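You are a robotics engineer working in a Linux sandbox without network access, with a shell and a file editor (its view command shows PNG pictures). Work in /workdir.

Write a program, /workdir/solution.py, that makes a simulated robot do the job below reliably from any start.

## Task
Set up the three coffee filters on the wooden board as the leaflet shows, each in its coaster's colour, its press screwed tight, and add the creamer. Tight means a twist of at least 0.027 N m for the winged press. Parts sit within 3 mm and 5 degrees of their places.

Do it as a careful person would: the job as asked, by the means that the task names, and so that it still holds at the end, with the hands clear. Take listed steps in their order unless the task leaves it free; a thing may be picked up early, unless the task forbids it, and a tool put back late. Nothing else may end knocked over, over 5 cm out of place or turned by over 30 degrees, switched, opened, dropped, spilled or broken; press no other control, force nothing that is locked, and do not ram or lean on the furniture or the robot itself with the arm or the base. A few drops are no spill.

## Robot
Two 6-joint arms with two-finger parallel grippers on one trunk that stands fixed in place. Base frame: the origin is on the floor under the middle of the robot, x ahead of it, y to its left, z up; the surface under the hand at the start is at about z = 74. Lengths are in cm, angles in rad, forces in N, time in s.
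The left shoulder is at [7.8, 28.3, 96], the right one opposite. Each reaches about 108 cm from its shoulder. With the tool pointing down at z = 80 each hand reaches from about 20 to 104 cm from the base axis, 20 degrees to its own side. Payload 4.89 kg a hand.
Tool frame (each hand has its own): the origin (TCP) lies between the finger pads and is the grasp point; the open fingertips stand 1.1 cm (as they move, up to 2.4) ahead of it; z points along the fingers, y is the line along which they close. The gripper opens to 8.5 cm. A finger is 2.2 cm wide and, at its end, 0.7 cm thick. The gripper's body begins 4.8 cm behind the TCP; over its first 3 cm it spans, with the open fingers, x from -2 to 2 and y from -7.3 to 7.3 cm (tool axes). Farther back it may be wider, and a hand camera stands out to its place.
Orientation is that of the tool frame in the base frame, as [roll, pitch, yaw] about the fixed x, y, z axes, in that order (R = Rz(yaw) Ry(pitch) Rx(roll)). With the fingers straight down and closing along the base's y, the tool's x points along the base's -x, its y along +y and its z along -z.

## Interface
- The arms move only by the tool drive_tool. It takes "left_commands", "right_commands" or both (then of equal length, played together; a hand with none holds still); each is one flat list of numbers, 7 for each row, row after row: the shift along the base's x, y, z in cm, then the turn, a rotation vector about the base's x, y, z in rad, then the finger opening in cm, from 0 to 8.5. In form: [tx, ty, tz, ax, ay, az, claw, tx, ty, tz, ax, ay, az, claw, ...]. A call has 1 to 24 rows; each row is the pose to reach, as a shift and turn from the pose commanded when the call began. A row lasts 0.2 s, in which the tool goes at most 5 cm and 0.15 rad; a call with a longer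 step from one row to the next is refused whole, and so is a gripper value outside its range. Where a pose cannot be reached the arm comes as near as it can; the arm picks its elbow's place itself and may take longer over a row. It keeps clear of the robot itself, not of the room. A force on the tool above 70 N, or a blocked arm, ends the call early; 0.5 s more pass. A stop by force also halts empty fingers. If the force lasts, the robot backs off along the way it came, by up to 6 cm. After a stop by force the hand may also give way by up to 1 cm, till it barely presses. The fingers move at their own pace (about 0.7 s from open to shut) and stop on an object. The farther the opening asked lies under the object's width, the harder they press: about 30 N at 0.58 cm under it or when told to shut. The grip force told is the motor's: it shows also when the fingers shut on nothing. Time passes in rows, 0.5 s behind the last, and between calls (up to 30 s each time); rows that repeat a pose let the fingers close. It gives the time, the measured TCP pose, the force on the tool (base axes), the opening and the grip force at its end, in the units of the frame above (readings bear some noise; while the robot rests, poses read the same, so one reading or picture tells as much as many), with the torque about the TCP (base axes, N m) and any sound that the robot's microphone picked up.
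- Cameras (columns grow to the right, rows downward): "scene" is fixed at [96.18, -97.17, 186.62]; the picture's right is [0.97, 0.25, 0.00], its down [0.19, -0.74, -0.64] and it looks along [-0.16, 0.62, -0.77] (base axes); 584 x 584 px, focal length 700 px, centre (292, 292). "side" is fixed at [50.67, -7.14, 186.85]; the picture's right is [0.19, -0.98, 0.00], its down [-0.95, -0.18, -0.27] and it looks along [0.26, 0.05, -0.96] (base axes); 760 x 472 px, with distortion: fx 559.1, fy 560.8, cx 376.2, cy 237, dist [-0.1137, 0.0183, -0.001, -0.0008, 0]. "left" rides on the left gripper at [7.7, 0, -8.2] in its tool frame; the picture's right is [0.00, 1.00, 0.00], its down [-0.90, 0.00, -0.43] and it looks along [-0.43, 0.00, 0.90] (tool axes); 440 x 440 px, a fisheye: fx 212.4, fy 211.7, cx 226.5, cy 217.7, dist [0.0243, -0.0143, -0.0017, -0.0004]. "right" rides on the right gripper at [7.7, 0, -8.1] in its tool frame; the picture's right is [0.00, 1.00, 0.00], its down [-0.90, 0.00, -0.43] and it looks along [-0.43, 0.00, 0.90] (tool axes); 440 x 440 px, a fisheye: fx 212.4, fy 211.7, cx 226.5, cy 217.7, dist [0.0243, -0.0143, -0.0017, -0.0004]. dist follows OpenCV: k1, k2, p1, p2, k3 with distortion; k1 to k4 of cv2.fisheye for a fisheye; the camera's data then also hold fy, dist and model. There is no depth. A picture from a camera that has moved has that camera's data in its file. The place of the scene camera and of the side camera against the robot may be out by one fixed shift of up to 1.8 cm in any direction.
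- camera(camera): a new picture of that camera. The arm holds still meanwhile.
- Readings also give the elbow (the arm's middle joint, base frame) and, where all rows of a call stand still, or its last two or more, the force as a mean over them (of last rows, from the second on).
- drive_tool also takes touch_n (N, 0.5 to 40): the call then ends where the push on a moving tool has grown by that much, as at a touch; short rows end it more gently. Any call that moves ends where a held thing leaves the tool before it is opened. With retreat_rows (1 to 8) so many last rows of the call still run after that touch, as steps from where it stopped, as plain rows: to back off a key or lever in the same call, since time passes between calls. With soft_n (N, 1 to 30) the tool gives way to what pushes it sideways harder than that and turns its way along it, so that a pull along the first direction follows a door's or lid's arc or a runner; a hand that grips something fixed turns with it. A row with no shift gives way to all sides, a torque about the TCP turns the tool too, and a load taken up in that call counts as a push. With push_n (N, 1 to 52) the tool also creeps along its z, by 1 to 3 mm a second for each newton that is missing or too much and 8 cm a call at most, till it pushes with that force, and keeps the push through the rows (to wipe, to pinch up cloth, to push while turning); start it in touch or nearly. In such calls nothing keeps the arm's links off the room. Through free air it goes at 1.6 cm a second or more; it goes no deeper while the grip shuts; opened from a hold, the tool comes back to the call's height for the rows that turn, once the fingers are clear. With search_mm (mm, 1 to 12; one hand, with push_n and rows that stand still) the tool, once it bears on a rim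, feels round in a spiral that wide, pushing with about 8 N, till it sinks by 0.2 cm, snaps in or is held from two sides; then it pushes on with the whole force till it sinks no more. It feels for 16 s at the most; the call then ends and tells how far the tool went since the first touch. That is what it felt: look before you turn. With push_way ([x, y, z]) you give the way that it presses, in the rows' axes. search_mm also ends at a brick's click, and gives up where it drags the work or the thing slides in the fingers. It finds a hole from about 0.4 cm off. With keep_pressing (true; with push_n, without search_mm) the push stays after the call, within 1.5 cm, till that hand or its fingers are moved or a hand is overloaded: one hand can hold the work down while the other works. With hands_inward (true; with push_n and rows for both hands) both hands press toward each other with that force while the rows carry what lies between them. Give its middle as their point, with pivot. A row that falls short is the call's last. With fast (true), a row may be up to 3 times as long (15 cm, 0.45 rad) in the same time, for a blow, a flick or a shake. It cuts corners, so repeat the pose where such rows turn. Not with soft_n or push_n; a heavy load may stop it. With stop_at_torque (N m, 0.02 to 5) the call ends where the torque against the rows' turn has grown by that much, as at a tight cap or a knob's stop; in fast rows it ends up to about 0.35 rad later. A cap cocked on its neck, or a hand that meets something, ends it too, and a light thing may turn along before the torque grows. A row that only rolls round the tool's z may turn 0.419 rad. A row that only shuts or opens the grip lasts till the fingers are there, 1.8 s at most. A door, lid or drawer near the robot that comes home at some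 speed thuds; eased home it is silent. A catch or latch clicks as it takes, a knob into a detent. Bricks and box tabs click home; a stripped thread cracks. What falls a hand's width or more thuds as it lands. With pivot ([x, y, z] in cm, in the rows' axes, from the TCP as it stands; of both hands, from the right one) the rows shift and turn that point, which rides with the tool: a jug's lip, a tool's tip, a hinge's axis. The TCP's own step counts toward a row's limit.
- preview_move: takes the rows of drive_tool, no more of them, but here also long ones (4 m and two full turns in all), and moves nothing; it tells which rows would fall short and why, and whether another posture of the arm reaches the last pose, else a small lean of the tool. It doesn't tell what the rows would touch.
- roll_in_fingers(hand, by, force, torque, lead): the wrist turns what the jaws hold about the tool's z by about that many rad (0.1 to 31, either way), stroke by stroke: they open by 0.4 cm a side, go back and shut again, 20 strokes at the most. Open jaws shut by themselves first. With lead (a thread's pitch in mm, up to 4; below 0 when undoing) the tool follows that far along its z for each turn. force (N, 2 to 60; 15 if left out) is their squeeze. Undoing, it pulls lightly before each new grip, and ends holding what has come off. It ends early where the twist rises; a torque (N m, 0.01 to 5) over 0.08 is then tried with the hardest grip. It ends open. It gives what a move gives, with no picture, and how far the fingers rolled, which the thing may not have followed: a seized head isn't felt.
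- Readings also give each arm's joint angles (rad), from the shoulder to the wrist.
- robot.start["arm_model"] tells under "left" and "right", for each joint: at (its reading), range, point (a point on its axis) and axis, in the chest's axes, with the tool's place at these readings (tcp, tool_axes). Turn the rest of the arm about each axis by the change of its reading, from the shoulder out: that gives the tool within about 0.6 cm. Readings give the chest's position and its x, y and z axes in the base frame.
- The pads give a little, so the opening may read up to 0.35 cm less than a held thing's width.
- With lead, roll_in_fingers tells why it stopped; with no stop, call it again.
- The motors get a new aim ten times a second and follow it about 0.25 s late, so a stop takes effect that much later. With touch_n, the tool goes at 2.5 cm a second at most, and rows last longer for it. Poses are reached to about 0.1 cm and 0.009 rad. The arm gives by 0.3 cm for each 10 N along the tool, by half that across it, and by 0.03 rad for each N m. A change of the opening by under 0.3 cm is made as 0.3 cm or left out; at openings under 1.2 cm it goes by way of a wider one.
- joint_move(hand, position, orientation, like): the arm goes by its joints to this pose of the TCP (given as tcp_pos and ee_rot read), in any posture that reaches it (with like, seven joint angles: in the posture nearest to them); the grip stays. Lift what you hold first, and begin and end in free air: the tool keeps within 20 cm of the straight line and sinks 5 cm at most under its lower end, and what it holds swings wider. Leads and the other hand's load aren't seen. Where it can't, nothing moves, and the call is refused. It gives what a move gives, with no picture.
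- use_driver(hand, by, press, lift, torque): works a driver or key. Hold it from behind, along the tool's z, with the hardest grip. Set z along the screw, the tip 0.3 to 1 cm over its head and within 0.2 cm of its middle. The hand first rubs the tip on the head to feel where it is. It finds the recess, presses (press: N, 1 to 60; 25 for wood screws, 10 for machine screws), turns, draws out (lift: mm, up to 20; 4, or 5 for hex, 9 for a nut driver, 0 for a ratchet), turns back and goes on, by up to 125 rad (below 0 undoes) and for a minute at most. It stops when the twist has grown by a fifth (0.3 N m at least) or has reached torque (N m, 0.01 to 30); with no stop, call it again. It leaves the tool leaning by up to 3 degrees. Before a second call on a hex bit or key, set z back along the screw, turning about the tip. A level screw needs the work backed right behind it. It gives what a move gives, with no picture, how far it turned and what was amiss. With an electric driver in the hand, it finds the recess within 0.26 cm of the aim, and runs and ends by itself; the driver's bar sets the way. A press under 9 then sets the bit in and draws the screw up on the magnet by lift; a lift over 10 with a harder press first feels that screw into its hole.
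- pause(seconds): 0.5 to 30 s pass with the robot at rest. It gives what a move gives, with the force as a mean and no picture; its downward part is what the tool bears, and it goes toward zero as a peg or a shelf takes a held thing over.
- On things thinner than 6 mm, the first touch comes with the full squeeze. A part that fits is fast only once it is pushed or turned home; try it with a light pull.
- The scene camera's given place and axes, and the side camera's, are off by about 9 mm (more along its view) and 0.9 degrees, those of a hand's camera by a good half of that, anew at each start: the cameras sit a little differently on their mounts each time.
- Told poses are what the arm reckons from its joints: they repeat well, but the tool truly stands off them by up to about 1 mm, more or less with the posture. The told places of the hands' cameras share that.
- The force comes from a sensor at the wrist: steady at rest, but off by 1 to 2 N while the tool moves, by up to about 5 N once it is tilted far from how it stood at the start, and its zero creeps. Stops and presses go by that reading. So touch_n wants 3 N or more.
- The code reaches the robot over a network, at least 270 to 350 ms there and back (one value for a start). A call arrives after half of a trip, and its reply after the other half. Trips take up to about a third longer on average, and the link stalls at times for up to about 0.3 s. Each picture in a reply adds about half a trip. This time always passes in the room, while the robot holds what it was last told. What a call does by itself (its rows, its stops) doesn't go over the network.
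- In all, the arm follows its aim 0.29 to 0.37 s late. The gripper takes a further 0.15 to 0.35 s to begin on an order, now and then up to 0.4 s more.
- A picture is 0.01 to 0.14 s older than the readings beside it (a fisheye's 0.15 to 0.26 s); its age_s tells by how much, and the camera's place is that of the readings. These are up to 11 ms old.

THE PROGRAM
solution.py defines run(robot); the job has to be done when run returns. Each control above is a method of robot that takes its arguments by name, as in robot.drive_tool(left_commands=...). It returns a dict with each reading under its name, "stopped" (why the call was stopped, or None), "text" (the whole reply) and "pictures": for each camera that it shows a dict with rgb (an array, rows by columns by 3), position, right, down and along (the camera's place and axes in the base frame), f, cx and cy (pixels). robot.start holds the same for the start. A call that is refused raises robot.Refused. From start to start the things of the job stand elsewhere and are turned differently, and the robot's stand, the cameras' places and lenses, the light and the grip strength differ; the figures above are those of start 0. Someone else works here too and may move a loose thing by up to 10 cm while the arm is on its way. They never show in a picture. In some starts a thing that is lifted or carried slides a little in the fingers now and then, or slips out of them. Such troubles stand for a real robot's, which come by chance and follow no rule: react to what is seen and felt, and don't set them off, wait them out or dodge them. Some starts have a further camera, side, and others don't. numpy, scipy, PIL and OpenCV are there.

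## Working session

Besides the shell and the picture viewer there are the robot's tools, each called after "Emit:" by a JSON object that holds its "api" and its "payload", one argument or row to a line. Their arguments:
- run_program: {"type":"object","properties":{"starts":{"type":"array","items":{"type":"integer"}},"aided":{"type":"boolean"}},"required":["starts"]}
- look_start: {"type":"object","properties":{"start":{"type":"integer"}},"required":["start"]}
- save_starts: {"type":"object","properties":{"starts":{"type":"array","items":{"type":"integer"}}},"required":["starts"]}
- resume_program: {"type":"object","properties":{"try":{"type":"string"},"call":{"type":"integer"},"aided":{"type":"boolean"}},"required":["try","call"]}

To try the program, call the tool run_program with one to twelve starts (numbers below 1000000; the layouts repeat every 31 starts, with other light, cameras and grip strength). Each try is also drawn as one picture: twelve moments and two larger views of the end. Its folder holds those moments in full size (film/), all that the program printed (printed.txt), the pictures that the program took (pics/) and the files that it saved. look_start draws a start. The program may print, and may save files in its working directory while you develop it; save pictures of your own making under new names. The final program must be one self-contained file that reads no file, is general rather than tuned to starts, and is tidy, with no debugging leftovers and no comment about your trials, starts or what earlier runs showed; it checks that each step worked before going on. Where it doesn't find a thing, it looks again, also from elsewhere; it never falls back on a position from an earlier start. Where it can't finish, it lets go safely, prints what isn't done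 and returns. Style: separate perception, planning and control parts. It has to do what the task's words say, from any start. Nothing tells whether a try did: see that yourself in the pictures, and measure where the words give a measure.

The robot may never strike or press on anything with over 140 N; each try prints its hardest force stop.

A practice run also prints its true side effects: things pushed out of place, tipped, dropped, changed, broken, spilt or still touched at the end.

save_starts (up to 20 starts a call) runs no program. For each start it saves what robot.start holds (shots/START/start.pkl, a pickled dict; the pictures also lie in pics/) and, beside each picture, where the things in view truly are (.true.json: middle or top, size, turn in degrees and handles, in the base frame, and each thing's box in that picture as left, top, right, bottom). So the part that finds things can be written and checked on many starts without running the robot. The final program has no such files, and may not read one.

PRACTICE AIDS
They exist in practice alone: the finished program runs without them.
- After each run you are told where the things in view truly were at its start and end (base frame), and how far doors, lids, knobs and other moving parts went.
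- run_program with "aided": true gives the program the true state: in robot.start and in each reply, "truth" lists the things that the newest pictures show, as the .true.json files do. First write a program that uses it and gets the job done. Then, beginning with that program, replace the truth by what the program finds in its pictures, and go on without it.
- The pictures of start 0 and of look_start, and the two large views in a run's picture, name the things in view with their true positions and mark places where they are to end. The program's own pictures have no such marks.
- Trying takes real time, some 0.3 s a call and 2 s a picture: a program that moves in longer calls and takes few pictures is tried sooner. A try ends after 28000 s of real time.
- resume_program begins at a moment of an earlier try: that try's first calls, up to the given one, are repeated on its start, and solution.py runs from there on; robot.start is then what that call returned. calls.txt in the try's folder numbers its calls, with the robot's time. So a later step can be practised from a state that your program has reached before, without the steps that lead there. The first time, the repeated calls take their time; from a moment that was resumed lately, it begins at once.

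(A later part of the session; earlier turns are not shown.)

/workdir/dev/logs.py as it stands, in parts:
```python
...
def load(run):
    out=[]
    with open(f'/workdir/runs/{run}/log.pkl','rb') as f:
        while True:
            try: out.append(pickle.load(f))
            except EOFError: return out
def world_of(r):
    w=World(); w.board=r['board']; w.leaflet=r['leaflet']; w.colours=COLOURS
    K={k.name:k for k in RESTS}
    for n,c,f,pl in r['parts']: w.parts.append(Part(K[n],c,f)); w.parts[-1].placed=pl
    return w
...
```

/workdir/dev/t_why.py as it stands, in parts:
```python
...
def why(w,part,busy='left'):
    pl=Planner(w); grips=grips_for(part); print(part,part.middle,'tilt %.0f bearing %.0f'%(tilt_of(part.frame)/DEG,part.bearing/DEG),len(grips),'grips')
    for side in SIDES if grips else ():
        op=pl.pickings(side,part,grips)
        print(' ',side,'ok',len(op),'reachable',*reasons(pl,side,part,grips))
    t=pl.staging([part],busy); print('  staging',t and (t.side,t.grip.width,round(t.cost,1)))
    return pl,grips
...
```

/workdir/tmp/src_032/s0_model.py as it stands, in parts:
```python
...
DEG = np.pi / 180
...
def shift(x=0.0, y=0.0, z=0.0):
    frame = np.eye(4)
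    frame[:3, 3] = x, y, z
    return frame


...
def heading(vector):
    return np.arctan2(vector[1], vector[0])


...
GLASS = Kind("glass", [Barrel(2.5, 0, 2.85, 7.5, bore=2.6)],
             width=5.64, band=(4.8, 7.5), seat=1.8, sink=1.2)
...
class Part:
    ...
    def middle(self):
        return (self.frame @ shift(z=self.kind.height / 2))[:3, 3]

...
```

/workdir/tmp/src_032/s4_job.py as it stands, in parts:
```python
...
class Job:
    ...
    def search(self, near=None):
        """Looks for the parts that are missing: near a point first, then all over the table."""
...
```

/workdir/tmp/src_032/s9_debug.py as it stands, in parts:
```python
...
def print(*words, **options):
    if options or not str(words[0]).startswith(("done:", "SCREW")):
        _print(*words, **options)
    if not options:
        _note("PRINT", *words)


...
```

```bash
cd /workdir && cat > dev/t_align.py <<'E'
import glob,re,numpy as np
W=lambda a:(a+90)%180-90
rows=[];fin=[]
for f in sorted(glob.glob('/workdir/runs/02*_start*/trace.txt')+glob.glob('/workdir/runs/01[7-9]*_start*/trace.txt')):
    head=None;seq=[];where=''
    for l in open(f):
        m=re.search(r'\] +[LR] \d+ .*?\] \[\s*(\S+)\s+\S+\s+\S+\s*\] w',l)
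        if m: head=float(m[1])
        if 'LOOK' in l: where=l.split()[-1]
        if 'TRUTH knobs' in l and ' cup ' in l:
            m=re.search(r'yaw (\S+) / (\S+)',l)
            seq.append((float(m[1]),float(m[2]),head,'align' in where))
        if 'done: screwing' in l and seq:
            k=sum(s[3] for s in seq)
            s=np.array(seq[-k-2:],float)
            fin.append(W(s[-1,0]-90))
            lt=W(s[:,0]-s[:,2]-(s[-1,0]-s[-1,2])); lb=W(s[:,1]-s[:,0])
            rows.append((k,lt,lb))
            if k>2 or abs(fin[-1])>2 or np.abs(lt).max()>3: print(f.split('/')[-2],k,'final',fin[-1],'true lead',lt,'meas err',lb)
            seq=[]
print(len(fin),np.histogram(fin,np.arange(-6.5,7))[0], np.bincount([r[0] for r in rows]))
print('lead var',np.percentile(np.concatenate([r[1][1:-1] for r in rows]),[0,2,10,50,90,98,100]))
E
python3 dev/t_align.py
```

```text
020_start3 3 final 0.0 true lead [-1. -1. -1.  0.  0.] meas err [ 1.  0. -2.  0.  1.]
024_start21 3 final -1.0 true lead [-1.  0.  0.  0.  0.] meas err [ 0. -1. -1.  1.  0.]
026_start1 4 final 1.0 true lead [ 0. -1.  0.  0. -1.  0.] meas err [-1.  0. -1. -4. -1. -1.]
026_start23 4 final 0.0 true lead [-1. -1. -1. -1.  0.  0.] meas err [ 0. -1.  4.  1.  0.  0.]
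152 [ 0  0  0  0  2 31 95 22  2  0  0  0  0] [ 11  15 122   2   2]
lead var [-1. -1. -1.  0.  1.  1.  1.]
```

```bash
cd /workdir && cat dev/t_why.py; sed -n 128,310p src/s2_planning.py; cat runs/032_start103/printed.txt | head -40
```

```text
from logs import *
def reasons(pl,side,part,grips):
    """for the reachable grips: the best gap to each class of obstacle"""
    w=pl.world; out=[]
    frames=np.array([g.frame for g in grips]); m=np.minimum(ARMS[side].solve(frames)[0],ARMS[side].solve(backed_off(frames))[0])
    for g,mm in zip(grips,m):
        if mm<0: continue
        c,rad,near,_=body_spheres(side,np.array([g.frame,backed_off(g.frame)]),opening_for(g.width))
        table,board=pl.floor_gaps(c,False)
        gaps={'fixed':(pl.fixed_gaps(c)-rad).min(),'table':(table-rad)[:,~near].min(),'board':(board-rad).min()}
        for p in w.parts:
            d=(p.distances(c.reshape(-1,3)).reshape(2,-1)-rad)
            gaps[str(p)+('*' if p is part else '')]=min(gaps.get(str(p),99),(d[:,~near] if p is part else d).min())
        k=min(gaps,key=gaps.get); out.append((round(gaps[k],1),k,g.width,(ARMS[side].poses(g.frame[None])[0,3:]/DEG).round().tolist()))
    return len(out),sorted(out,reverse=True)[:4]
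def why(w,part,busy='left'):
    pl=Planner(w); grips=grips_for(part); print(part,part.middle,'tilt %.0f bearing %.0f'%(tilt_of(part.frame)/DEG,part.bearing/DEG),len(grips),'grips')
    for side in SIDES if grips else ():
        op=pl.pickings(side,part,grips)
        print(' ',side,'ok',len(op),'reachable',*reasons(pl,side,part,grips))
    t=pl.staging([part],busy); print('  staging',t and (t.side,t.grip.width,round(t.cost,1)))
    return pl,grips
if __name__=='__main__':
  np.set_printoptions(legacy='1.25')
  for a in sys.argv[1:]:
    run,i,name=a.split(':'); r=load(run)[int(i)]; w=world_of(r); print('==',a,'board',w.board[:2,3],'leaflet',w.leaflet[:2,3],round(heading(w.leaflet[:,0])/DEG))
    for p in w.parts:
        if name in str(p) and not p.placed: why(w,p)


def end_grips(part):
    """By the two ends of a part that lies on its side."""
    length = part.kind.height
    level = shift(*part.middle) @ turn(Z * part.bearing)
    for lean, across in itertools.product(LEANS[:7], (90 * DEG, -90 * DEG)):
        grip = level @ tool_frame(0, 0, 0, across, lean) @ shift(z=0.8 - fingertip(length))
        yield Grip(grip, length, 3.0 + (lean / (40 * DEG)) ** 2, False)


def lying_press_grips(part):
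    """By the faces or the edges of the wing or of the disc, by the stem, or by its two ends."""
    frame = part.frame
    for quarter, width in enumerate((PRESS.width, WING_WIDTH) * 2):
        wing = frame @ turn(Z * quarter * 90 * DEG)
        if wing[2, 0] < 0 and abs(wing[2, 1]) < 0.35:
            for lean, flip in itertools.product(np.array([42, 48, 54, 60, 64, 75, 88]) * DEG, (0, np.pi)):
                grip = wing @ band_grip(lean, PRESS.band, width) @ turn(Z * flip)
                yield Grip(over_floor(grip, width, part)[0], width, 0.3 * abs(lean / (54 * DEG) - 1), False)
    level = shift(*frame[:3, 3]) @ turn(Z * heading(frame[:, 2])) @ turn(Y * (tilt_of(frame) - 90 * DEG))
    for hold in PRESS_HOLDS if abs(frame[2, 0]) > 0.9 else PRESS_HOLDS[:-1]:
        for lean, roll, flip in itertools.product(hold.leans, hold.rolls, (0, np.pi)):
            grip = (level @ shift(x=hold.along) @ tool_frame(0, 0, 0, hold.across * DEG, lean * DEG, roll * DEG)
                    @ shift(z=hold.depth - fingertip(hold.width)) @ turn(Z * flip))
            grip, rise = over_floor(grip, hold.width, part)
            if rise <= hold.slack:
                yield Grip(grip, hold.width, hold.cost + (roll / 20) ** 2 + (lean / 60) ** 2, False)


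def grips_for(part):
    if part.upright:
        grips = list(upright_grips(part))
    else:
        grips = list(lying_press_grips(part) if part.kind is PRESS else fallen_grips(part))
    if part.kind in (GLASS, CREAMER, CUP) and abs(tilt_of(part.frame) - 90 * DEG) < 10 * DEG:
        grips += end_grips(part)
    if part.kind in WALL_HOLDS:
        grips += wall_grips(part)
    return grips


def ways_to_lay(part):
    """Groups of rests in which a part is better placed for what comes next, the best first.

    Let go at a tilt, a flat part drops onto its foot. One that cannot be righted in one go is
    laid on its side with its top towards the robot, or else moved into the open as it is.
    """
    kind, towards_robot, rolls = part.kind, range(135, 226, 15), range(0, 360, 15)
    ways = [all_round(UPRIGHT)]
    if part.upright:
        return ways
    ways += [[rest for roll in rolls for rest in all_round(tipped(kind, tilt, roll))] for tilt in DROPS_UPRIGHT.get(kind, ())]
    if not part.lying and kind not in (PLATE, PRESS):
        ways.append([rest for roll in rolls for rest in all_round(tipped(kind, 90, roll), towards_robot)])
    as_it_is = turn(-Z * part.bearing) @ resting(kind, shift(*-part.frame[:3, 3]) @ part.frame)
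    return ways + [all_round(as_it_is, towards_robot if part.lying else rolls)]


def hinging(tool, load, direction):
    """Tool frames that hook a lid over its cup's rim on that side, and level it; tool: the one that has it home."""
    depth, hinge = CUP.seat + CUP.height - LID.seat, np.array([2.6, 0, 0.5])
    seat = shift(*(tool @ load.frame)[:3, 3]) @ turn(Z * direction)
    return np.array([seat @ shift(hinge[0] + out, 0, depth + up) @ turn(Y * tilt) @ shift(*-hinge) @ inverse(seat) @ tool
                     for out, up, tilt in HINGING])


def densify(poses, step=1.5, angle=0.08):
    pieces = [poses[:1]]
    for a, b in zip(poses, poses[1:]):
        count = max(np.linalg.norm(b[:3] - a[:3]) / step, np.linalg.norm(b[3:] - a[3:]) / angle)
        pieces.append(np.linspace(a, b, int(count) + 2)[1:])
    return np.vstack(pieces)


def travel(a, b):
    """How long the way between poses is, in cm, a turn counted as the hand's time for it."""
    change = b - a
    return np.maximum(np.linalg.norm(change[..., :3], axis=-1), 30 * np.linalg.norm(change[..., 3:], axis=-1))


def crowding(gaps):
    return (np.maximum(ROOMY - gaps, 0) / ROOMY) ** 2


def beside_board(local):
    """How far points, given in the board's frame, are beside the board."""
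    low, high = np.transpose(BOARD_SPAN)
    return np.linalg.norm(np.maximum(np.maximum(low - local[..., :2], local[..., :2] - high), 0), axis=-1)


def body_spheres(side, frames, width):
    """Centres (per frame) and radii of the spheres of a hand and its arm; which are fingers; joint margins."""
    pieces = hand_pieces(width)
    counts = [len(piece.centres) for piece in pieces]
    margin, _, arm = ARMS[side].solve(frames)
    centres = np.concatenate([carry(frames, np.vstack([piece.centres for piece in pieces])), arm], axis=1)
    radii = np.append(np.repeat([piece.radius for piece in pieces], counts), Arm.RADII)
    fingers = np.append(np.repeat([piece.finger for piece in pieces], counts), np.zeros(len(Arm.RADII), bool))
    return centres, radii, fingers, margin


class Planner:
    """Chooses hands, grips, viewpoints and ways that keep clear of everything known."""

    def __init__(self, world):
        self.world = world
        self.wary = False   # whether to stay above anything that may stand on the table unknown
        self.misses = Counter()     # how often each (kind, width) of grip has failed
        self.random = np.random.default_rng(0)

    def park(self, side):
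        sign = ARMS[side].sign
        return tool_frame(42, 25 * sign, 103, 0)

    def fixed_gaps(self, centres):
        """Distances of points from the walls, the railing and the leaflet."""
        world = self.world
        local = carry(inverse(world.board), centres)
        x, y, z = np.moveaxis(local, -1, 0)
        wall = np.where(x > TABLE_SPAN[0][0] - 15, TABLE_SPAN[1][1] - 1.0 - y, np.inf)
        railing = np.maximum(y - RAILING_Y - 1.0, z - RAILING_TOP - 1.0)
        leaflet, spare = (world.leaflet, 0.5) if world.leaflet is not None else (world.board @ shift(x=25), 6.0)
        x, y, z = np.moveaxis(carry(inverse(leaflet), centres), -1, 0)
        face = (z - 1.0) * np.sin(LEAFLET_LEAN) - x * np.cos(LEAFLET_LEAN)
        beyond = np.maximum([np.maximum(face, -1.0 - x), np.abs(y) - LEAFLET_WIDTH / 2,
                             z - 1.0 - LEAFLET_LENGTH * np.cos(LEAFLET_LEAN)], 0)
        sheet = np.linalg.norm(beyond, axis=0) - spare
        return np.min([wall, railing, sheet, TABLE_SPAN[0][1] - 1.0 - local[..., 0]], axis=0)

    def floor_gaps(self, centres, wary):
        """Distances of points from the table (if wary, from what may stand on it) and from the board."""
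        local = carry(inverse(self.world.board), centres)
        x, y, z = np.moveaxis(local, -1, 0)
        rings = [np.hypot(x, y - place) - COASTER.radius for place in COASTER_PLACES]
        rings.append(np.hypot(x, y - CREAMER_PLACE) - SMALL_COASTER.radius)
        board = np.minimum(np.hypot(beside_board(local), np.maximum(z - BOARD_HEIGHT, 0)),
                           np.hypot(np.maximum(np.min(rings, axis=0), 0), np.maximum(z - BOARD_HEIGHT - COASTER_HEIGHT, 0)))
        return z - (GLASS.height + 1.0 if wary else 0.0), board

    def gaps(self, side, frames, width, load=None, touch=None, other=None, slack=0.0):
        """The least gap of arm, hand and load at each tool frame; negative where it cannot go.

        touch: for poses in contact, the parts that fingers and load may meet; they may then
        come down to the table too. In free air, room is left for the load to slide down.
        other: the other hand's frame, if it is not parked.
        """
        centres, radii, near, margin = body_spheres(side, frames, width)
        result = np.full(len(frames), -10.0)
        usable = margin >= -slack
        if not usable.any():
            return result
        frames, centres = frames[usable], centres[usable]
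        hand_end = len(radii) - len(Arm.RADII)
        own = self.between(centres[:, hand_end - 5:hand_end], radii[hand_end - 5:hand_end],
                           centres[:, hand_end:hand_end + Arm.WRIST], Arm.RADII[:Arm.WRIST])
        opposite = SIDES[1 - SIDES.index(side)]
        their, their_radii = body_spheres(opposite, (self.park(opposite) if other is None else other)[None], 8.5)[:2]
        large, their_large = radii > 0.8, their_radii > 0.8
        mutual = self.between(centres[:, large], radii[large], their[:, their_large], their_radii[their_large]) - 3.0
        if load is not None and load.frame is not None:
            points = carry(frames @ load.frame, load.part.kind.corners[::2])
            if touch is None:
                points = np.concatenate([points, points - load.part.kind.sag * Z], axis=1)
            centres = np.concatenate([centres, points], axis=1)
            radii = np.append(radii, np.zeros(points.shape[1]))
            near = np.append(near, np.ones(points.shape[1], bool))
        table, board = self.floor_gaps(centres, self.wary)
        if touch is not None:
            table[:, near] = np.where(table[:, near] - radii[near] > -0.2, np.inf, -1.0)
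            board[:, len(their_radii):] = np.inf
        gap = np.min([self.fixed_gaps(centres), table, board], axis=0) - radii
        for part in self.world.parts:
            if load is not None and part is load.part:
                continue
            close = np.abs(centres - part.middle).max(-1) < radii + 8.5
            if touch is not None and part in touch:
                close &= ~near
            if close.any():
                sizes = np.broadcast_to(radii, close.shape)[close]
                gap[close] = np.minimum(gap[close], part.distances(centres[close]) - sizes)
        result[usable] = np.min([gap.min(1), own, mutual], axis=0)
        return result
done: the glass of the red filter
the glass is no longer where it was
the table has changed
done: the glass of the gold filter
done: the creamer
trouble with the glass of the blue filter: no hand can take the part where it seems to be
trouble with the glass of the blue filter: no hand can take the part where it seems to be
trouble with the glass of the blue filter: no hand can take the part where it seems to be
trouble with the glass of the blue filter: no hand can take the part where it seems to be
trouble with the glass of the blue filter: no hand can take the part where it seems to be
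trouble with the glass of the blue filter: no hand can take the part where it seems to be
done: the drip plate of the red filter
done: the drip plate of the gold filter
done: the cup of the red filter
done: the cup of the gold filter
done: the press of the red filter
done: screwing the red filter's press tight
done: the press of the gold filter
done: screwing the gold filter's press tight
done: the lid of the red filter
done: the lid of the gold filter
NOT DONE: the glass of the blue filter, and what comes after it there
```

View /workdir/runs/032_start103/film.png

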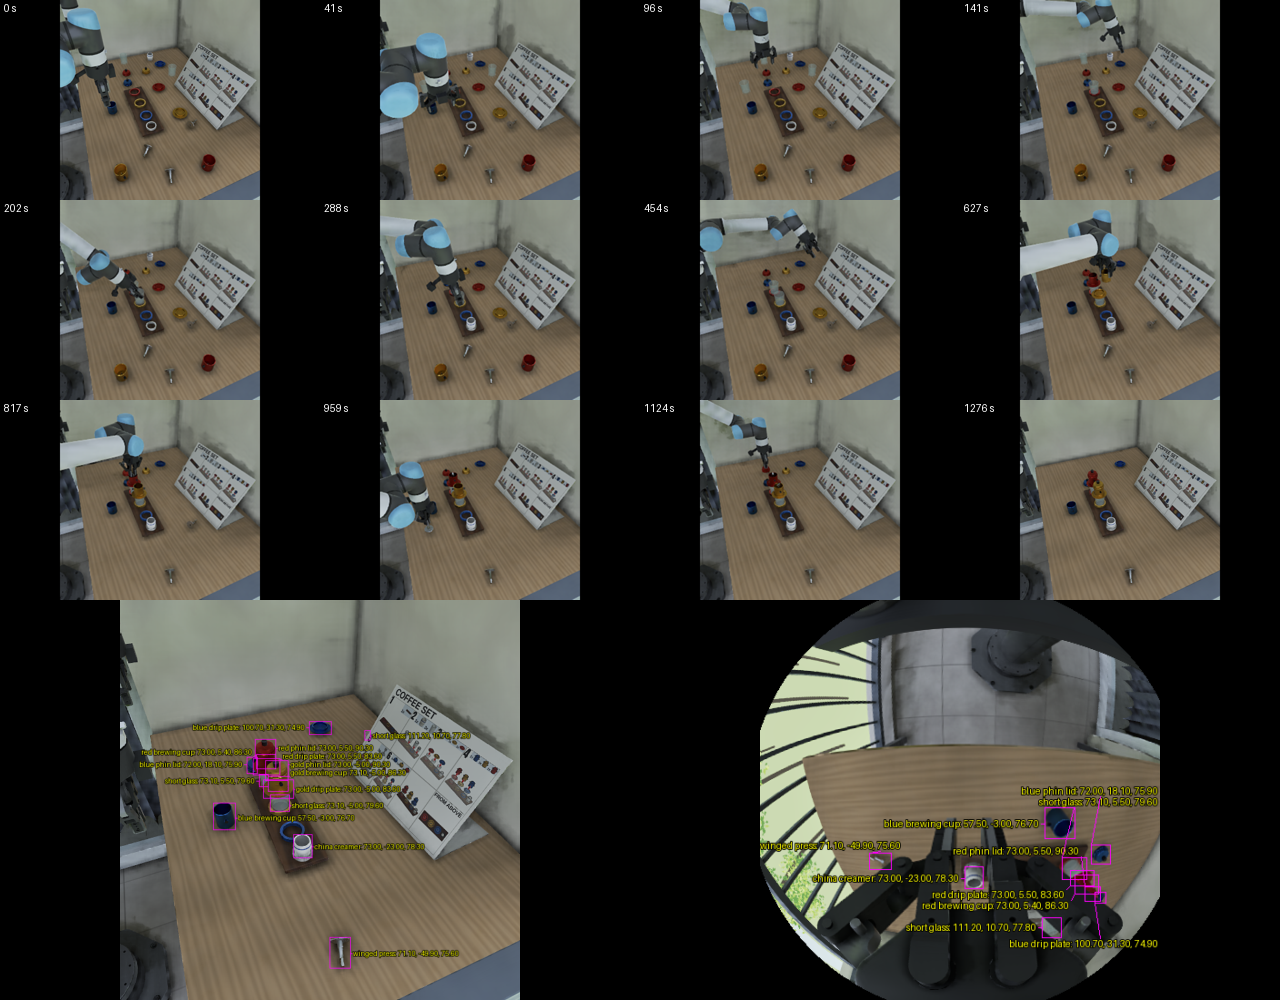

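```bash
cd /workdir && cat src/s0_model.py
```

```text
"""Sets up three Vietnamese coffee filters and a creamer on their board.

The program has five parts: models (shapes of the things, the arms and the
workplace), perception, planning, control and the job itself.
Lengths are in cm and angles in rad; a "frame" is a 4 x 4 pose in the base frame.
"""
import itertools
from collections import Counter, namedtuple
from functools import partial

import cv2
import numpy as np
from scipy.spatial.transform import Rotation

# ============================================================================
# Models
# ============================================================================

SIDES = ("left", "right")
COLOURS = ("red", "gold", "blue")
DEG = np.pi / 180
X, Y, Z = np.eye(3)
DOWN = np.diag([-1.0, 1.0, -1.0])

TABLE = 74.0
BOARD_HEIGHT = 1.8
COASTER_HEIGHT = 1.2

# The workplace, measured from the middle coaster (x ahead, y along the row).
COASTER_PLACES = (10.5, 0.0, -10.5)
CREAMER_PLACE = -18.0
BOARD_SPAN = ((-6.2, 6.2), (-22.5, 17.0))
TABLE_SPAN = ((-32.0, 53.0), (-62.5, 57.5))
RAILING_Y, RAILING_TOP = -65.0, 39.0
LEAFLET_WIDTH, LEAFLET_LENGTH, LEAFLET_FOOT, LEAFLET_LEAN = 42.0, 29.7, 1.0, 30 * DEG


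class Trouble(Exception):
    """A step did not work; the job may try it again."""


def shift(x=0.0, y=0.0, z=0.0):
    frame = np.eye(4)
    frame[:3, 3] = x, y, z
    return frame


def turn(vector):
    frame = np.eye(4)
    frame[:3, :3] = Rotation.from_rotvec(vector).as_matrix()
    return frame


def nudge(step):
    """The frame of a small shift (first three numbers) and turn (last three)."""
    return shift(*step[:3]) @ turn(step[3:6])


def inverse(frame):
    return np.linalg.inv(frame)


def carry(frame, points):
    """Points given in a frame (or in a stack of frames), seen from outside it."""
    return points @ np.swapaxes(frame[..., :3, :3], -1, -2) + frame[..., None, :3, 3]


def unit(vectors):
    return vectors / (np.linalg.norm(vectors, axis=-1, keepdims=True) + 1e-12)


def wrap(angle, period=2 * np.pi):
    return (angle + period / 2) % period - period / 2


def heading(vector):
    return np.arctan2(vector[1], vector[0])


def tilt_of(frame):
    return np.arccos(np.clip(frame[2, 2], -1, 1))


def angle_between(frame, other):
    return Rotation.from_matrix(frame[:3, :3].T @ other[:3, :3]).magnitude()


def tool_frames(poses):
    """Frames of tool poses given as (x, y, z, heading, lean, roll)."""
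    poses = np.atleast_2d(poses)
    frames = np.tile(np.eye(4), (len(poses), 1, 1))
    frames[:, :3, :3] = Rotation.from_euler("ZYX", poses[:, 3:] * [1, -1, 1]).as_matrix() @ DOWN
    frames[:, :3, 3] = poses[:, :3]
    return frames


def tool_frame(*pose):
    return tool_frames(np.pad(pose, (0, 6 - len(pose))))[0]


def circle(radius, z, count):
    angles = np.linspace(0, 2 * np.pi, count, endpoint=False)
    return np.column_stack([radius * np.cos(angles), radius * np.sin(angles), np.full(count, z)])


def signed_distance(beyond):
    """The distance from a box, negative inside it, given how far points lie beyond it along each axis."""
    return np.linalg.norm(np.maximum(beyond, 0), axis=-1) + np.minimum(beyond.max(-1), 0)


class Barrel:
    """A cylinder or cone stump about the z axis of its frame, open on top if it has a bore.

    smooth: the heights of those of its ends that show no edge.
    """

    def __init__(self, r0, z0, r1, z1, bore=None, frame=np.eye(4), smooth=()):
        self.r0, self.z0, self.r1, self.z1 = r0, z0, r1, z1
        self.frame, self.back = frame, inverse(frame)
        self.corners = carry(frame, np.vstack([circle(r0, z0, 20), circle(r1, z1, 20)]))
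        low, high = self.corners[:20], self.corners[20:]
        profile = [0 * low + low.mean(0), low, high, 0 * high + high.mean(0)]
        self.facets = np.vstack([np.stack([a, np.roll(a, -1, 0), np.roll(b, -1, 0), b], axis=1)
                                 for a, b in zip(profile, profile[1:])])
        rims = [(r0, z0), (r1, z1)] + ([(bore, z1)] if bore else [])
        self.rims = np.vstack([circle(r, z, max(12, int(20 * r))) for r, z in rims if z not in smooth])

    def outline(self, eye):
        """Points and tangents of the rims and of the two flanks seen from the eye."""
        eye = carry(self.back, eye[None])[0]
        points, tangents = [self.rims], [unit(np.cross(Z, self.rims))]
        slope = (self.r1 - self.r0) / (self.z1 - self.z0)
        cosine = (self.r0 + slope * (eye[2] - self.z0)) / (np.hypot(*eye[:2]) + 1e-9)
        levels = np.arange(self.z0 + 0.25, self.z1 - 0.2, 0.3)[:, None]
        for sign in (-1, 1) if abs(cosine) < 0.9 else ():
            angle = heading(eye) + sign * np.arccos(cosine)
            out = np.array([np.cos(angle), np.sin(angle), 0])
            points.append((self.r0 + slope * (levels - self.z0)) * out + levels * Z)
            tangents.append(np.tile(unit(slope * out + Z), (len(levels), 1)))
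        return carry(self.frame, np.vstack(points)), np.vstack(tangents) @ self.frame[:3, :3].T

    def hides(self, points, eye, skin=0.04):
        start = carry(self.back, points)
        way = carry(self.back, eye[None]) - start + 1e-9
        a = (way[:, :2] ** 2).sum(1)
        b = (way[:, :2] * start[:, :2]).sum(1)
        c = (start[:, :2] ** 2).sum(1) - (min(self.r0, self.r1) - skin) ** 2
        root = np.sqrt(np.maximum(b * b - a * c, 0))
        ends = (np.array([[self.z0 + skin], [self.z1 - skin]]) - start[:, 2]) / way[:, 2]
        enter = np.maximum(np.maximum((-b - root) / a, ends.min(0)), 0)
        return np.minimum((-b + root) / a, ends.max(0)) > enter

    def distances(self, points):
        x, y, z = carry(self.back, points).T
        out = np.hypot(x, y) - np.interp(z, (self.z0, self.z1), (self.r0, self.r1))
        return signed_distance(np.column_stack([out, np.maximum(z - self.z1, self.z0 - z)]))


class Block:
    """A box between two corners."""

    def __init__(self, low, high):
        self.low, self.high = np.array(low), np.array(high)
        self.corners = np.array(list(itertools.product(*zip(low, high))))
        self.facets = self.corners[[[0, 1, 3, 2], [4, 6, 7, 5], [0, 4, 5, 1], [2, 3, 7, 6], [0, 2, 6, 4], [1, 5, 7, 3]]]
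        points, tangents = [], []
        for first, second in itertools.combinations(self.corners, 2):
            if np.count_nonzero(second - first) == 1:
                count = max(2, int(np.linalg.norm(second - first) / 0.25))
                points.append(np.linspace(first, second, count + 2)[1:-1])
                tangents.append(np.tile(unit(second - first), (count, 1)))
        self.edges = np.vstack(points), np.vstack(tangents)

    def outline(self, _eye):
        return self.edges

    def hides(self, points, eye, skin=0.04):
        ends = (np.array([[self.low + skin], [self.high - skin]]) - points) / (eye - points + 1e-9)
        return ends.max(0).min(1) > np.maximum(ends.min(0).max(1), 0)

    def distances(self, points):
        return signed_distance(np.maximum(points - self.high, self.low - points))


class Kind:
    """A shape with its foot at the origin and its axis along z.

    width and band: how thick it is where it is gripped, and between which heights.
    seat: the height of its foot over the table once it is set up.
    sink: how deep it goes into (or over) what bears it.
    sag: how far it can slide down between the pads and still be held.
    """

    def __init__(self, name, solids, width=0.0, band=(0, 0), seat=0.0, sink=0.0):
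        self.name, self.solids = name, solids
        self.width, self.band, self.seat, self.sink = width, band, seat, sink
        self.corners = np.vstack([solid.corners for solid in solids])
        self.height = self.corners[:, 2].max()
        self.radius = np.hypot(*self.corners[:, :2].T).max()
        self.sag = self.height - band[0]

    def outline(self, eye):
        """Edge points that the shape itself does not hide from the eye, and their tangents."""
        points, tangents = map(np.vstack, zip(*(solid.outline(eye) for solid in self.solids)))
        seen = ~np.any([solid.hides(points, eye) for solid in self.solids], axis=0)
        return points[seen], tangents[seen]


KNOBS = [Barrel(0.43, 2.5, 0.43, 3.5, frame=shift(z=3.65) @ turn(Y * angle))
         for angle in (-90 * DEG, 90 * DEG)]
COASTER = Kind("coaster", [Barrel(3.29, 0, 3.29, COASTER_HEIGHT, bore=2.585)])
SMALL_COASTER = Kind("coaster", [Barrel(2.6, 0, 2.6, COASTER_HEIGHT, bore=2.085)])
GLASS = Kind("glass", [Barrel(2.5, 0, 2.85, 7.5, bore=2.6)],
             width=5.64, band=(4.8, 7.5), seat=1.8, sink=1.2)
CREAMER = Kind("creamer", [Barrel(1.8, 0, 2.2, 2.3, smooth=[2.3]), Barrel(2.2, 2.3, 2.25, 4.15, smooth=[2.3]),
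                           Barrel(2.22, 4.38, 2.05, 5.05, bore=1.8)],
               width=4.56, band=(2.6, 4.4), seat=1.8, sink=1.2)
PLATE = Kind("drip plate", [Barrel(2.4, 0, 2.4, 0.8), Barrel(4.1, 0.8, 4.1, 0.95),
                            Barrel(2.89, 0.95, 2.89, 1.87, bore=2.64)],
             width=5.8, band=(1.15, 1.87), seat=8.55, sink=0.8)
CUP = Kind("cup", [Barrel(2.5, 0, 2.53, 5.5, bore=2.32)] + KNOBS,
           width=5.07, band=(3.0, 5.5), seat=9.55, sink=0.9)
PRESS = Kind("press", [Barrel(2.15, 0, 2.15, 0.2), Barrel(0.55, 0.2, 0.55, 1.7), Barrel(0.47, 1.7, 0.47, 3.7),
                       Block((-1.1, -0.3, 3.7), (1.1, 0.3, 5.2))],
             width=0.6, band=(3.9, 5.2), seat=11.8, sink=3.25)
LID = Kind("lid", [Barrel(2.88, 0, 2.88, 0.85), Barrel(2.6, 0.85, 2.42, 2.3),
                   Barrel(0.8, 2.3, 0.8, 3.6), Barrel(0.8, 3.6, 0.55, 3.9)],
           width=1.6, band=(2.55, 3.9), seat=14.3, sink=1.65)
STACK = (GLASS, PLATE, CUP, PRESS, LID)
ALL_PARTS = ([(GLASS, "grey")] * 3 + [(CREAMER, "grey")] + [(PRESS, "grey")] * 3
             + list(itertools.product((PLATE, CUP, LID), COLOURS)))
# The heights of a press's foot over the table where its thread begins and where it ends.
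THREAD_START, THREAD_END = 11.1, 10.75


def resting(kind, rotation):
    """The frame of a shape so turned, lying on z = 0 with its middle over the origin."""
    frame = rotation @ shift(z=-kind.height / 2)
    return shift(z=-carry(frame, kind.corners)[:, 2].min()) @ frame


def tipped(kind, tilt, roll=0):
    """The same for a tilt, and a roll about the shape's own axis, in degrees."""
    return resting(kind, turn(Y * tilt * DEG) @ turn(Z * roll * DEG))


def all_round(rest, degrees=range(0, 360, 15)):
    return [turn(Z * angle * DEG) @ rest for angle in degrees]


# Groups of ways in which each kind rests on the table: as it is laid out, and after a fall.
UPRIGHT = np.eye(4)
RESTS = {kind: [[UPRIGHT]] for kind in (GLASS, CREAMER, PLATE, CUP, LID)}
RESTS[PRESS] = [all_round(tipped(PRESS, 101.5)) + all_round(tipped(PRESS, 109.8, 90)),
                all_round(UPRIGHT, range(0, 180, 30))]
FALLEN = {GLASS: [all_round(tipped(GLASS, 87.3)), [tipped(GLASS, 180)]],
          CREAMER: [all_round(tipped(CREAMER, 85.3))],
          PLATE: [[tipped(PLATE, 180)]],
          CUP: [all_round(tipped(CUP, 90, 90)), [tipped(CUP, 180)]],
          PRESS: [],
          LID: [all_round(tipped(LID, 139.5)), all_round(tipped(LID, 107.6))]}


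def odd_rests(kind, floor):
    """Groups of ways in which a part may lean on something, with its lowest point at that height."""
    rolls = (0, 90) if kind is PRESS else (90,)
    return [all_round(shift(z=floor) @ tipped(kind, tilt, roll), range(0, 360, 20) if tilt % 180 else [0])
            for tilt in range(0, 181, 15) for roll in rolls]


class Part:
    """One loose thing; colour is "grey" for those that belong to no set."""

    def __init__(self, kind, colour, frame):
        self.kind, self.colour, self.frame = kind, colour, frame
        self.placed = False

    def __str__(self):
        return self.kind.name if self.colour == "grey" else f"{self.colour} {self.kind.name}"

    @property
    def middle(self):
        return (self.frame @ shift(z=self.kind.height / 2))[:3, 3]

    @property
    def upright(self):
        return tilt_of(self.frame) < 20 * DEG

    @property
    def lying(self):
        return 20 * DEG <= tilt_of(self.frame) < 165 * DEG

    @property
    def floor(self):
        """The height over the table of its lowest point."""
        return carry(self.frame, self.kind.corners)[:, 2].min() - TABLE

    @property
    def on_table(self):
        return self.floor < 0.5

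    @property
    def bearing(self):
        """The heading of its axis if it lies, else of its knobs or wing."""
        return heading(self.frame[:, 2 if self.lying else 0])

    def distances(self, points):
        local = carry(inverse(self.frame), points)
        return np.min([solid.distances(local) for solid in self.kind.solids], axis=0)


def rest_of(part):
    """A part's frame as if its middle were over the origin of the table."""
    return shift(*-part.middle[:2], -TABLE) @ part.frame


class World:
    """What is known of the table: frames of the board and the leaflet, and the parts."""

    def __init__(self):
        self.board = None
        self.colours = None
        self.leaflet = None
        self.parts = []

    def coaster(self, colour):
        """The frame on the table under the coaster of that colour; "grey" is the creamer's."""
        return self.board @ shift(y=CREAMER_PLACE if colour == "grey"
                                  else COASTER_PLACES[self.colours.index(colour)])

    def ring(self, colour):
        """The coaster of that colour itself."""
        return Part(SMALL_COASTER if colour == "grey" else COASTER, colour,
                    self.coaster(colour) @ shift(z=BOARD_HEIGHT))

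    def floors(self, spot):
        """The heights over the table at which a part near the spot may have come to rest."""
        local = carry(inverse(self.board), np.array([[*spot, TABLE]]))[0, :2]
        low, high = np.transpose(BOARD_SPAN)
        found = {0.0}
        if ((local > low - 3) & (local < high + 3)).all():
            found |= {BOARD_HEIGHT, BOARD_HEIGHT + COASTER_HEIGHT}
        tops = [part.floor + part.kind.height for part in self.parts if np.linalg.norm(part.middle[:2] - spot) < 6]
        if tops:
            found |= {max(0.0, max(tops) - depth) for depth in (0.0, 1.5, 3.0)}
        return found

    def missing(self):
        """The (kind, colour) of the parts whose places are not known."""
        return list((Counter(ALL_PARTS) - Counter((part.kind, part.colour) for part in self.parts)).elements())

    def forget(self, part):
        self.parts = [other for other in self.parts if other is not part]

    def loose(self, kind, colour):
        return [part for part in self.parts if part.kind is kind and not part.placed and part.colour in (colour, "grey")]

    def below(self, part):
        """The set-up parts of the stack that this one is on."""
        return tuple(other for other in self.parts if other.placed and other is not part
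                     and np.linalg.norm((other.middle - part.middle)[:2]) < 3.0)

    def lies_on(self, colour):
        """The loose parts that lie on the coaster of that colour or on its stack."""
        return [part for part in self.parts if not part.placed
                and np.linalg.norm(part.middle[:2] - self.coaster(colour)[:2, 3]) < COASTER.radius]

    def in_board(self, points):
        """Whether any of the points is well inside the board."""
        low, high = np.transpose([*BOARD_SPAN, (-1.0, BOARD_HEIGHT)])
        local = carry(inverse(self.board), points)
        return ((local > low + 0.8) & (local < high - 0.8)).all(-1).any()

    def board_clouds(self):
        """The board, as small convex clouds of points."""
        (front, back), (right, left) = BOARD_SPAN
        cuts = np.linspace(right, left, 7)
        return [carry(self.board, np.array(list(itertools.product((front, 0, back), ends, (0, BOARD_HEIGHT + 0.4)))))
                for ends in zip(cuts, cuts[1:])]

    def leaflet_clouds(self):
        """The same for the leaflet with its stand."""
        if self.leaflet is None:
            return []
        cuts, ups = np.linspace(-0.5, 0.5, 7) * (LEAFLET_WIDTH + 1), np.linspace(-1.5, LEAFLET_LENGTH, 6)
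        face = [(up * np.sin(LEAFLET_LEAN), LEAFLET_FOOT + up * np.cos(LEAFLET_LEAN)) for up in ups]
        return [carry(self.leaflet, np.array([(x, y, z) for y in ends for x, z in (*strip, (20.0, 0.0))]))
                for ends in zip(cuts, cuts[1:]) for strip in zip(face, face[1:])]


def fingertip(width):
    """How far the fingertips stand ahead of the TCP at this opening."""
    return 1.11 + 5.8 * (np.sqrt(1 - (0.641 - (8.5 - width) / 11.4) ** 2) - 0.7675)


Piece = namedtuple("Piece", "centres radius finger")


def hand_pieces(width):
    """The gripper in its tool frame, as convex clusters of equal spheres."""
    tip, half = fingertip(width), width / 2
    swing = 0.8 * (1 - width / 8.5) - 0.12
    crank = (3.06 + 3.17 * np.cos(swing), -8.34 + 3.17 * np.sin(swing))
    knuckle, hinge = (half + 2.57, tip - 5.1), (half + 0.77, tip - 4.45)
    pad = list(itertools.product((half, half + 0.75), tip - np.linspace(0, 3.75, 4)))
    links = [(pad, (-1.1, 0, 1.1), 0.0, True),
             ([(half + 0.6, tip - 3.0), hinge, knuckle], (-0.8, 0.8), 0.6, True),
             (np.linspace(knuckle, crank, 3), (-0.6, 0.6), 0.9, False),
             ([crank, (3.06, -8.34)], (0,), 1.4, False),
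             (np.linspace(hinge, (1.32, -7.74), 3), (-1.3, 1.3), 0.7, False)]
    pieces = [Piece(np.array([(x, sign * y, z) for x in xs for y, z in profile]), radius, finger)
              for sign in (-1, 1) for profile, xs, radius, finger in links]
    bodies = [(list(itertools.product((-1.2, 1.2), (-1.8, 1.8), [-7.7])), 2.6),
              ([(0, 0, -11.2), (0, 0, -14.2)], 4.4), ([(8.6, 0, -10.0), (5.0, 0, -12.5)], 3.2), ([(-5.5, 0, -11.0)], 3.2)]
    return pieces + [Piece(np.array(centres, float), radius, False) for centres, radius in bodies]


class Arm:
    """Closed-form kinematics of one arm, elbow up; the right arm mirrors the left."""

    BASE = np.array([6.0, 42.0, 96.0])
    UPPER, FORE, WRIST_SIDE, WRIST_DROP, TOOL = 42.5, 39.22, 13.35, 10.0, 24.2
    LOW = np.array([-2.9, -1.6, 0.16, -1.1, 0.3, -2.98])
    HIGH = np.array([2.9, 1.9, 2.8, 4.7, 2.84, 2.98])
    # Sphere radii: upper arm and elbow, forearm, wrist.
    RADII = np.repeat([6.5, 4.5, 4.8], [6, 9, 10])
    WRIST = 15

    def __init__(self, side):
        self.sign = 1 if side == "left" else -1

    def solve(self, frames):
        """Per tool frame: its margin to the joint limits, the heading that has
        the last joint in mid range, and the centres of the arm's spheres."""
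        mirror = np.array([1.0, self.sign, 1.0])
        along, across = frames[:, :3, 2] * mirror, frames[:, :3, 0] * mirror
        wrist = frames[:, :3, 3] * mirror - self.TOOL * along
        reach = (wrist - self.BASE).T
        swing = heading(reach) + np.arcsin(np.minimum(self.WRIST_SIDE / np.hypot(*reach[:2]), 1))
        out = np.column_stack([np.cos(swing), np.sin(swing), 0 * swing])
        aside = np.cross(Z, out)
        link = unit(np.cross(along, aside))
        end = wrist - self.WRIST_DROP * link
        far, high = ((end - self.BASE) * out).sum(1), end[:, 2] - self.BASE[2]
        cosine = (far ** 2 + high ** 2 - self.UPPER ** 2 - self.FORE ** 2) / (2 * self.UPPER * self.FORE)
        bend = np.arccos(np.clip(cosine, -1, 1))
        pitch = np.arctan2(far, high) - np.arctan2(self.FORE * np.sin(bend), self.UPPER + self.FORE * np.cos(bend))
        nod = pitch + bend - np.arctan2(-link[:, 2], (link * out).sum(1))
        roll = np.arctan2((across * np.cross(along, link)).sum(1), -(across * link).sum(1))
        joints = np.column_stack([swing, pitch, bend, nod, np.arccos(-(along * aside).sum(1)), roll])
        margin = np.minimum(joints - self.LOW, self.HIGH - joints).min(1)
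        margin = np.where(cosine > 1, margin - (cosine - 1), margin)
        elbow = self.BASE + self.UPPER * (np.sin(pitch)[:, None] * out + np.cos(pitch)[:, None] * Z)
        chain = [(self.BASE - 13.8 * aside + 0.3 * (elbow - self.BASE), elbow - 13.8 * aside, 5), (elbow - 6 * aside,) * 2 + (1,),
                 (elbow - 0.7 * aside, end + 12.65 * aside, 9), (end + 15 * aside, end + 4 * aside, 4),
                 (end - 2.3 * link, wrist - 4 * link, 3), (wrist - 2.3 * along, wrist + 6 * along, 3)]
        centres = np.concatenate([np.linspace(a, b, count, axis=1) for a, b, count in chain], axis=1)
        return margin, self.sign * (swing + roll), centres * mirror

    def poses(self, frames):
        """Tool frames as (x, y, z, heading, lean, roll), the heading unwound as the wrist has it."""
        angles = Rotation.from_matrix(frames[:, :3, :3] @ DOWN).as_euler("ZYX") * [1, -1, 1]
        unwound = self.solve(frames)[1]
        angles[:, 0] = unwound + wrap(angles[:, 0] - unwound)
        return np.column_stack([frames[:, :3, 3], angles])


ARMS = {side: Arm(side) for side in SIDES}
```

```bash
cd /workdir/dev && cat logs.py | head -60; cat t_plan.py; cat > t_far.py <<'E'
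from t_why import *
np.set_printoptions(legacy='1.25',suppress=True)
r=load('028_start41')[25]; w=world_of(r)
print(w.board[:2,3],w.leaflet[:2,3],heading(w.leaflet[:,0])/DEG)
for p in w.parts: print(p,p.middle.round(1))
g=min((p for p in w.parts if p.kind is GLASS),key=lambda p:np.linalg.norm(p.middle[:2]-[103,16]))
g.frame=shift(111.2,10.7,74)
why(w,g)
E
OMP_NUM_THREADS=1 python3 t_far.py
```

```text
import sys,pickle; sys.path[:0]=['/workdir/src','/workdir/tmp','/workdir/dev']
from s4_job import *
np.set_printoptions(precision=2,suppress=True,linewidth=200)
def load(run):
    out=[]
    with open(f'/workdir/runs/{run}/log.pkl','rb') as f:
        while True:
            try: out.append(pickle.load(f))
            except EOFError: return out
def world_of(r):
    w=World(); w.board=r['board']; w.leaflet=r['leaflet']; w.colours=COLOURS
    K={k.name:k for k in RESTS}
    for n,c,f,pl in r['parts']: w.parts.append(Part(K[n],c,f)); w.parts[-1].placed=pl
    return w
def pic(r,mount=None):
    pieces=[]
    for hand in SIDES:
        frame=r['frames'][hand]; own=hand_pieces(r['widths'][hand])
        pieces+=[(carry(frame,p.centres),p.radius) for p in (own[:-3] if hand==r['side'] else own)]
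        pieces+=[(c[None],q+.5) for c,q in zip(ARMS[hand].solve(frame[None])[2][0],Arm.RADII)]
    p=Picture(r['data'],pieces,r['mount'] if mount is None else mount,world_of(r)); p.rec=r; return p
def grid(ims,n,f='/workdir/tmp/a.png'):
    ims=list(ims)+[ims[0]*0]*(-len(ims)%n); cv2.imwrite(f,np.ascontiguousarray(np.vstack([np.hstack(ims[i:i+n]) for i in range(0,len(ims),n)])[:,:,::-1]))
def bright(rgb): return (255*(rgb/255)**.7).astype(np.uint8)
def outline(im,mask,col):
    cs,_=cv2.findContours(mask.astype(np.uint8),cv2.RETR_LIST,cv2.CHAIN_APPROX_NONE); cv2.drawContours(im,cs,-1,col,1); return im

def draw_part(im,p,part,col=(0,255,0),k=1,o=(0,0)):
    pts,_=part.kind.outline((inverse(part.frame)@p.frame)[:3,3])
    for q in (p.project(carry(part.frame,pts))-o+.5)*k-.5:
        x,y=int(round(q[0])),int(round(q[1]))
        if 0<=x<im.shape[1] and 0<=y<im.shape[0]: im[y,x]=col
    return im
def crop(p,parts,size=300,pad=14,cols=((0,255,0),(255,0,255),(255,255,0))):
    uv=np.vstack([p.project(carry(q.frame,q.kind.corners)) for q in parts]); c=(uv.max(0)+uv.min(0))/2; h=(uv.max(0)-uv.min(0)).max()/2+pad; k=size/2/h; o=c-h
    im=cv2.warpAffine(bright(p.rgb),np.array([[k,0,(.5-o[0])*k-.5],[0,k,(.5-o[1])*k-.5]]),(size,size),flags=cv2.INTER_CUBIC)
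    for q,col in zip(parts,cols): draw_part(im,p,q,col,k,o)
    return im
"""planning-only dry run of the whole job on a layout"""
from prep import *
import time
def dry(w,verbose=True):
    pl=Planner(w); stacks={c:[] for c in (*COLOURS,'grey')}; busy='left'; log=[]; fails=[]
    steps=[(GLASS,'red'),(GLASS,'gold'),(CREAMER,'grey'),(GLASS,'blue')]+[(k,c) for k in STACK[1:] for c in COLOURS]
    for kind,colour in steps:
        goal=Goal(w.coaster(colour)@shift(z=kind.seat),all_round(UPRIGHT),kind.sink,tuple(stacks[colour]))
        for n in range(5):
            parts=[p for p in w.parts if p.kind is kind and not p.placed and p.colour in(colour,'grey')]
            d=[(t.cost,i,t) for i,p in enumerate(parts) if (t:=pl.transfer(p,[goal],busy))]
            if d: _,i,t=min(d); part=parts[i]
            else:
                nb=sorted((o for o in w.parts if not o.placed and o not in parts),key=lambda o:min(np.linalg.norm(o.middle-p.middle) for p in parts))
                t=pl.staging(parts,busy) or pl.staging(nb[:3],busy)
                if not t: break
                part=t.part
            load=Load(part,inverse(t.grip.frame)@part.frame); f=pl.placings(t.side,load,t.grip.width,t.goal,t.grip.frame)[0][1]
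            ps=ARMS[t.side].poses(np.array([t.grip.frame,f]))
            log.append(f"{'' if d else '*'}{part.kind.name[-5:]}:{t.side[0]}{ps[0,4]/DEG:.0f}{'' if d else '/w%.1f'%t.grip.width}({t.cost:.0f})")
            if d and kind is LID and len(pl.lowering(t.side,load,t.grip.width,f,goal))<3: log.append('NOHINGE')
            if pl.route(t.side,pl.park(t.side),backed_off(t.grip.frame),8.5) is None: log.append('NOROUTE')
            part.frame=f@load.frame; busy=t.side
            if d: part.placed=True; stacks[colour].append(part); break
        if not d:
            fails.append(f'{parts[0]} at {parts[0].middle[:2]} yaw {heading(parts[0].frame[:,2])/DEG:.0f}'); part=parts[0]; part.frame=goal.spot; part.placed=True; stacks[colour].append(part)
        if kind is PRESS:
            c=pl.screwing(np.append(goal.spot[:2,3],TABLE+THREAD_START+3.9+2.44),stacks[colour],busy)
            if c is None: fails.append('screw '+colour)
            else: log.append(f'S{c[0][0]}{(c[1][1]-c[1][0])/DEG:.0f}'); busy=c[0]
    return log,fails
if __name__=='__main__':
  for run in sys.argv[1:]:
    P,w,T=survey(run); w.parts=T; t=time.time(); log,fails=dry(w)
    print(run,' '.join(log),'FAILS',fails,round(time.time()-t),flush=True)
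[73.07 -5.03] [100.23 -16.08] 5.217466472894982
red drip plate [89.2  6.1 74.9]
red lid [74.3 29.5 75.9]
red cup [ 88.1 -51.2  76.7]
gold drip plate [ 91.3 -19.3  74.9]
gold lid [87.8 26.4 75.9]
gold cup [ 53.3 -41.   76.7]
blue cup [57.3 -2.9 76.7]
blue drip plate [100.8  31.4  74.9]
blue lid [72.  18.1 75.9]
glass [73.1  5.5 79.6]
glass [76.4 43.8 77.8]
glass [ 76.3 -10.7  85.5]
creamer [96.4 41.4 76.5]
press [ 94.1 -28.9  75.6]
press [ 71.2 -49.9  75.6]
press [ 66.  -35.4  75.6]
glass [111.2   10.7   77.75] tilt 0 bearing 0 984 grips
  left ok 0 reachable 0 []
  right ok 0 reachable 0 []
  staging None
```

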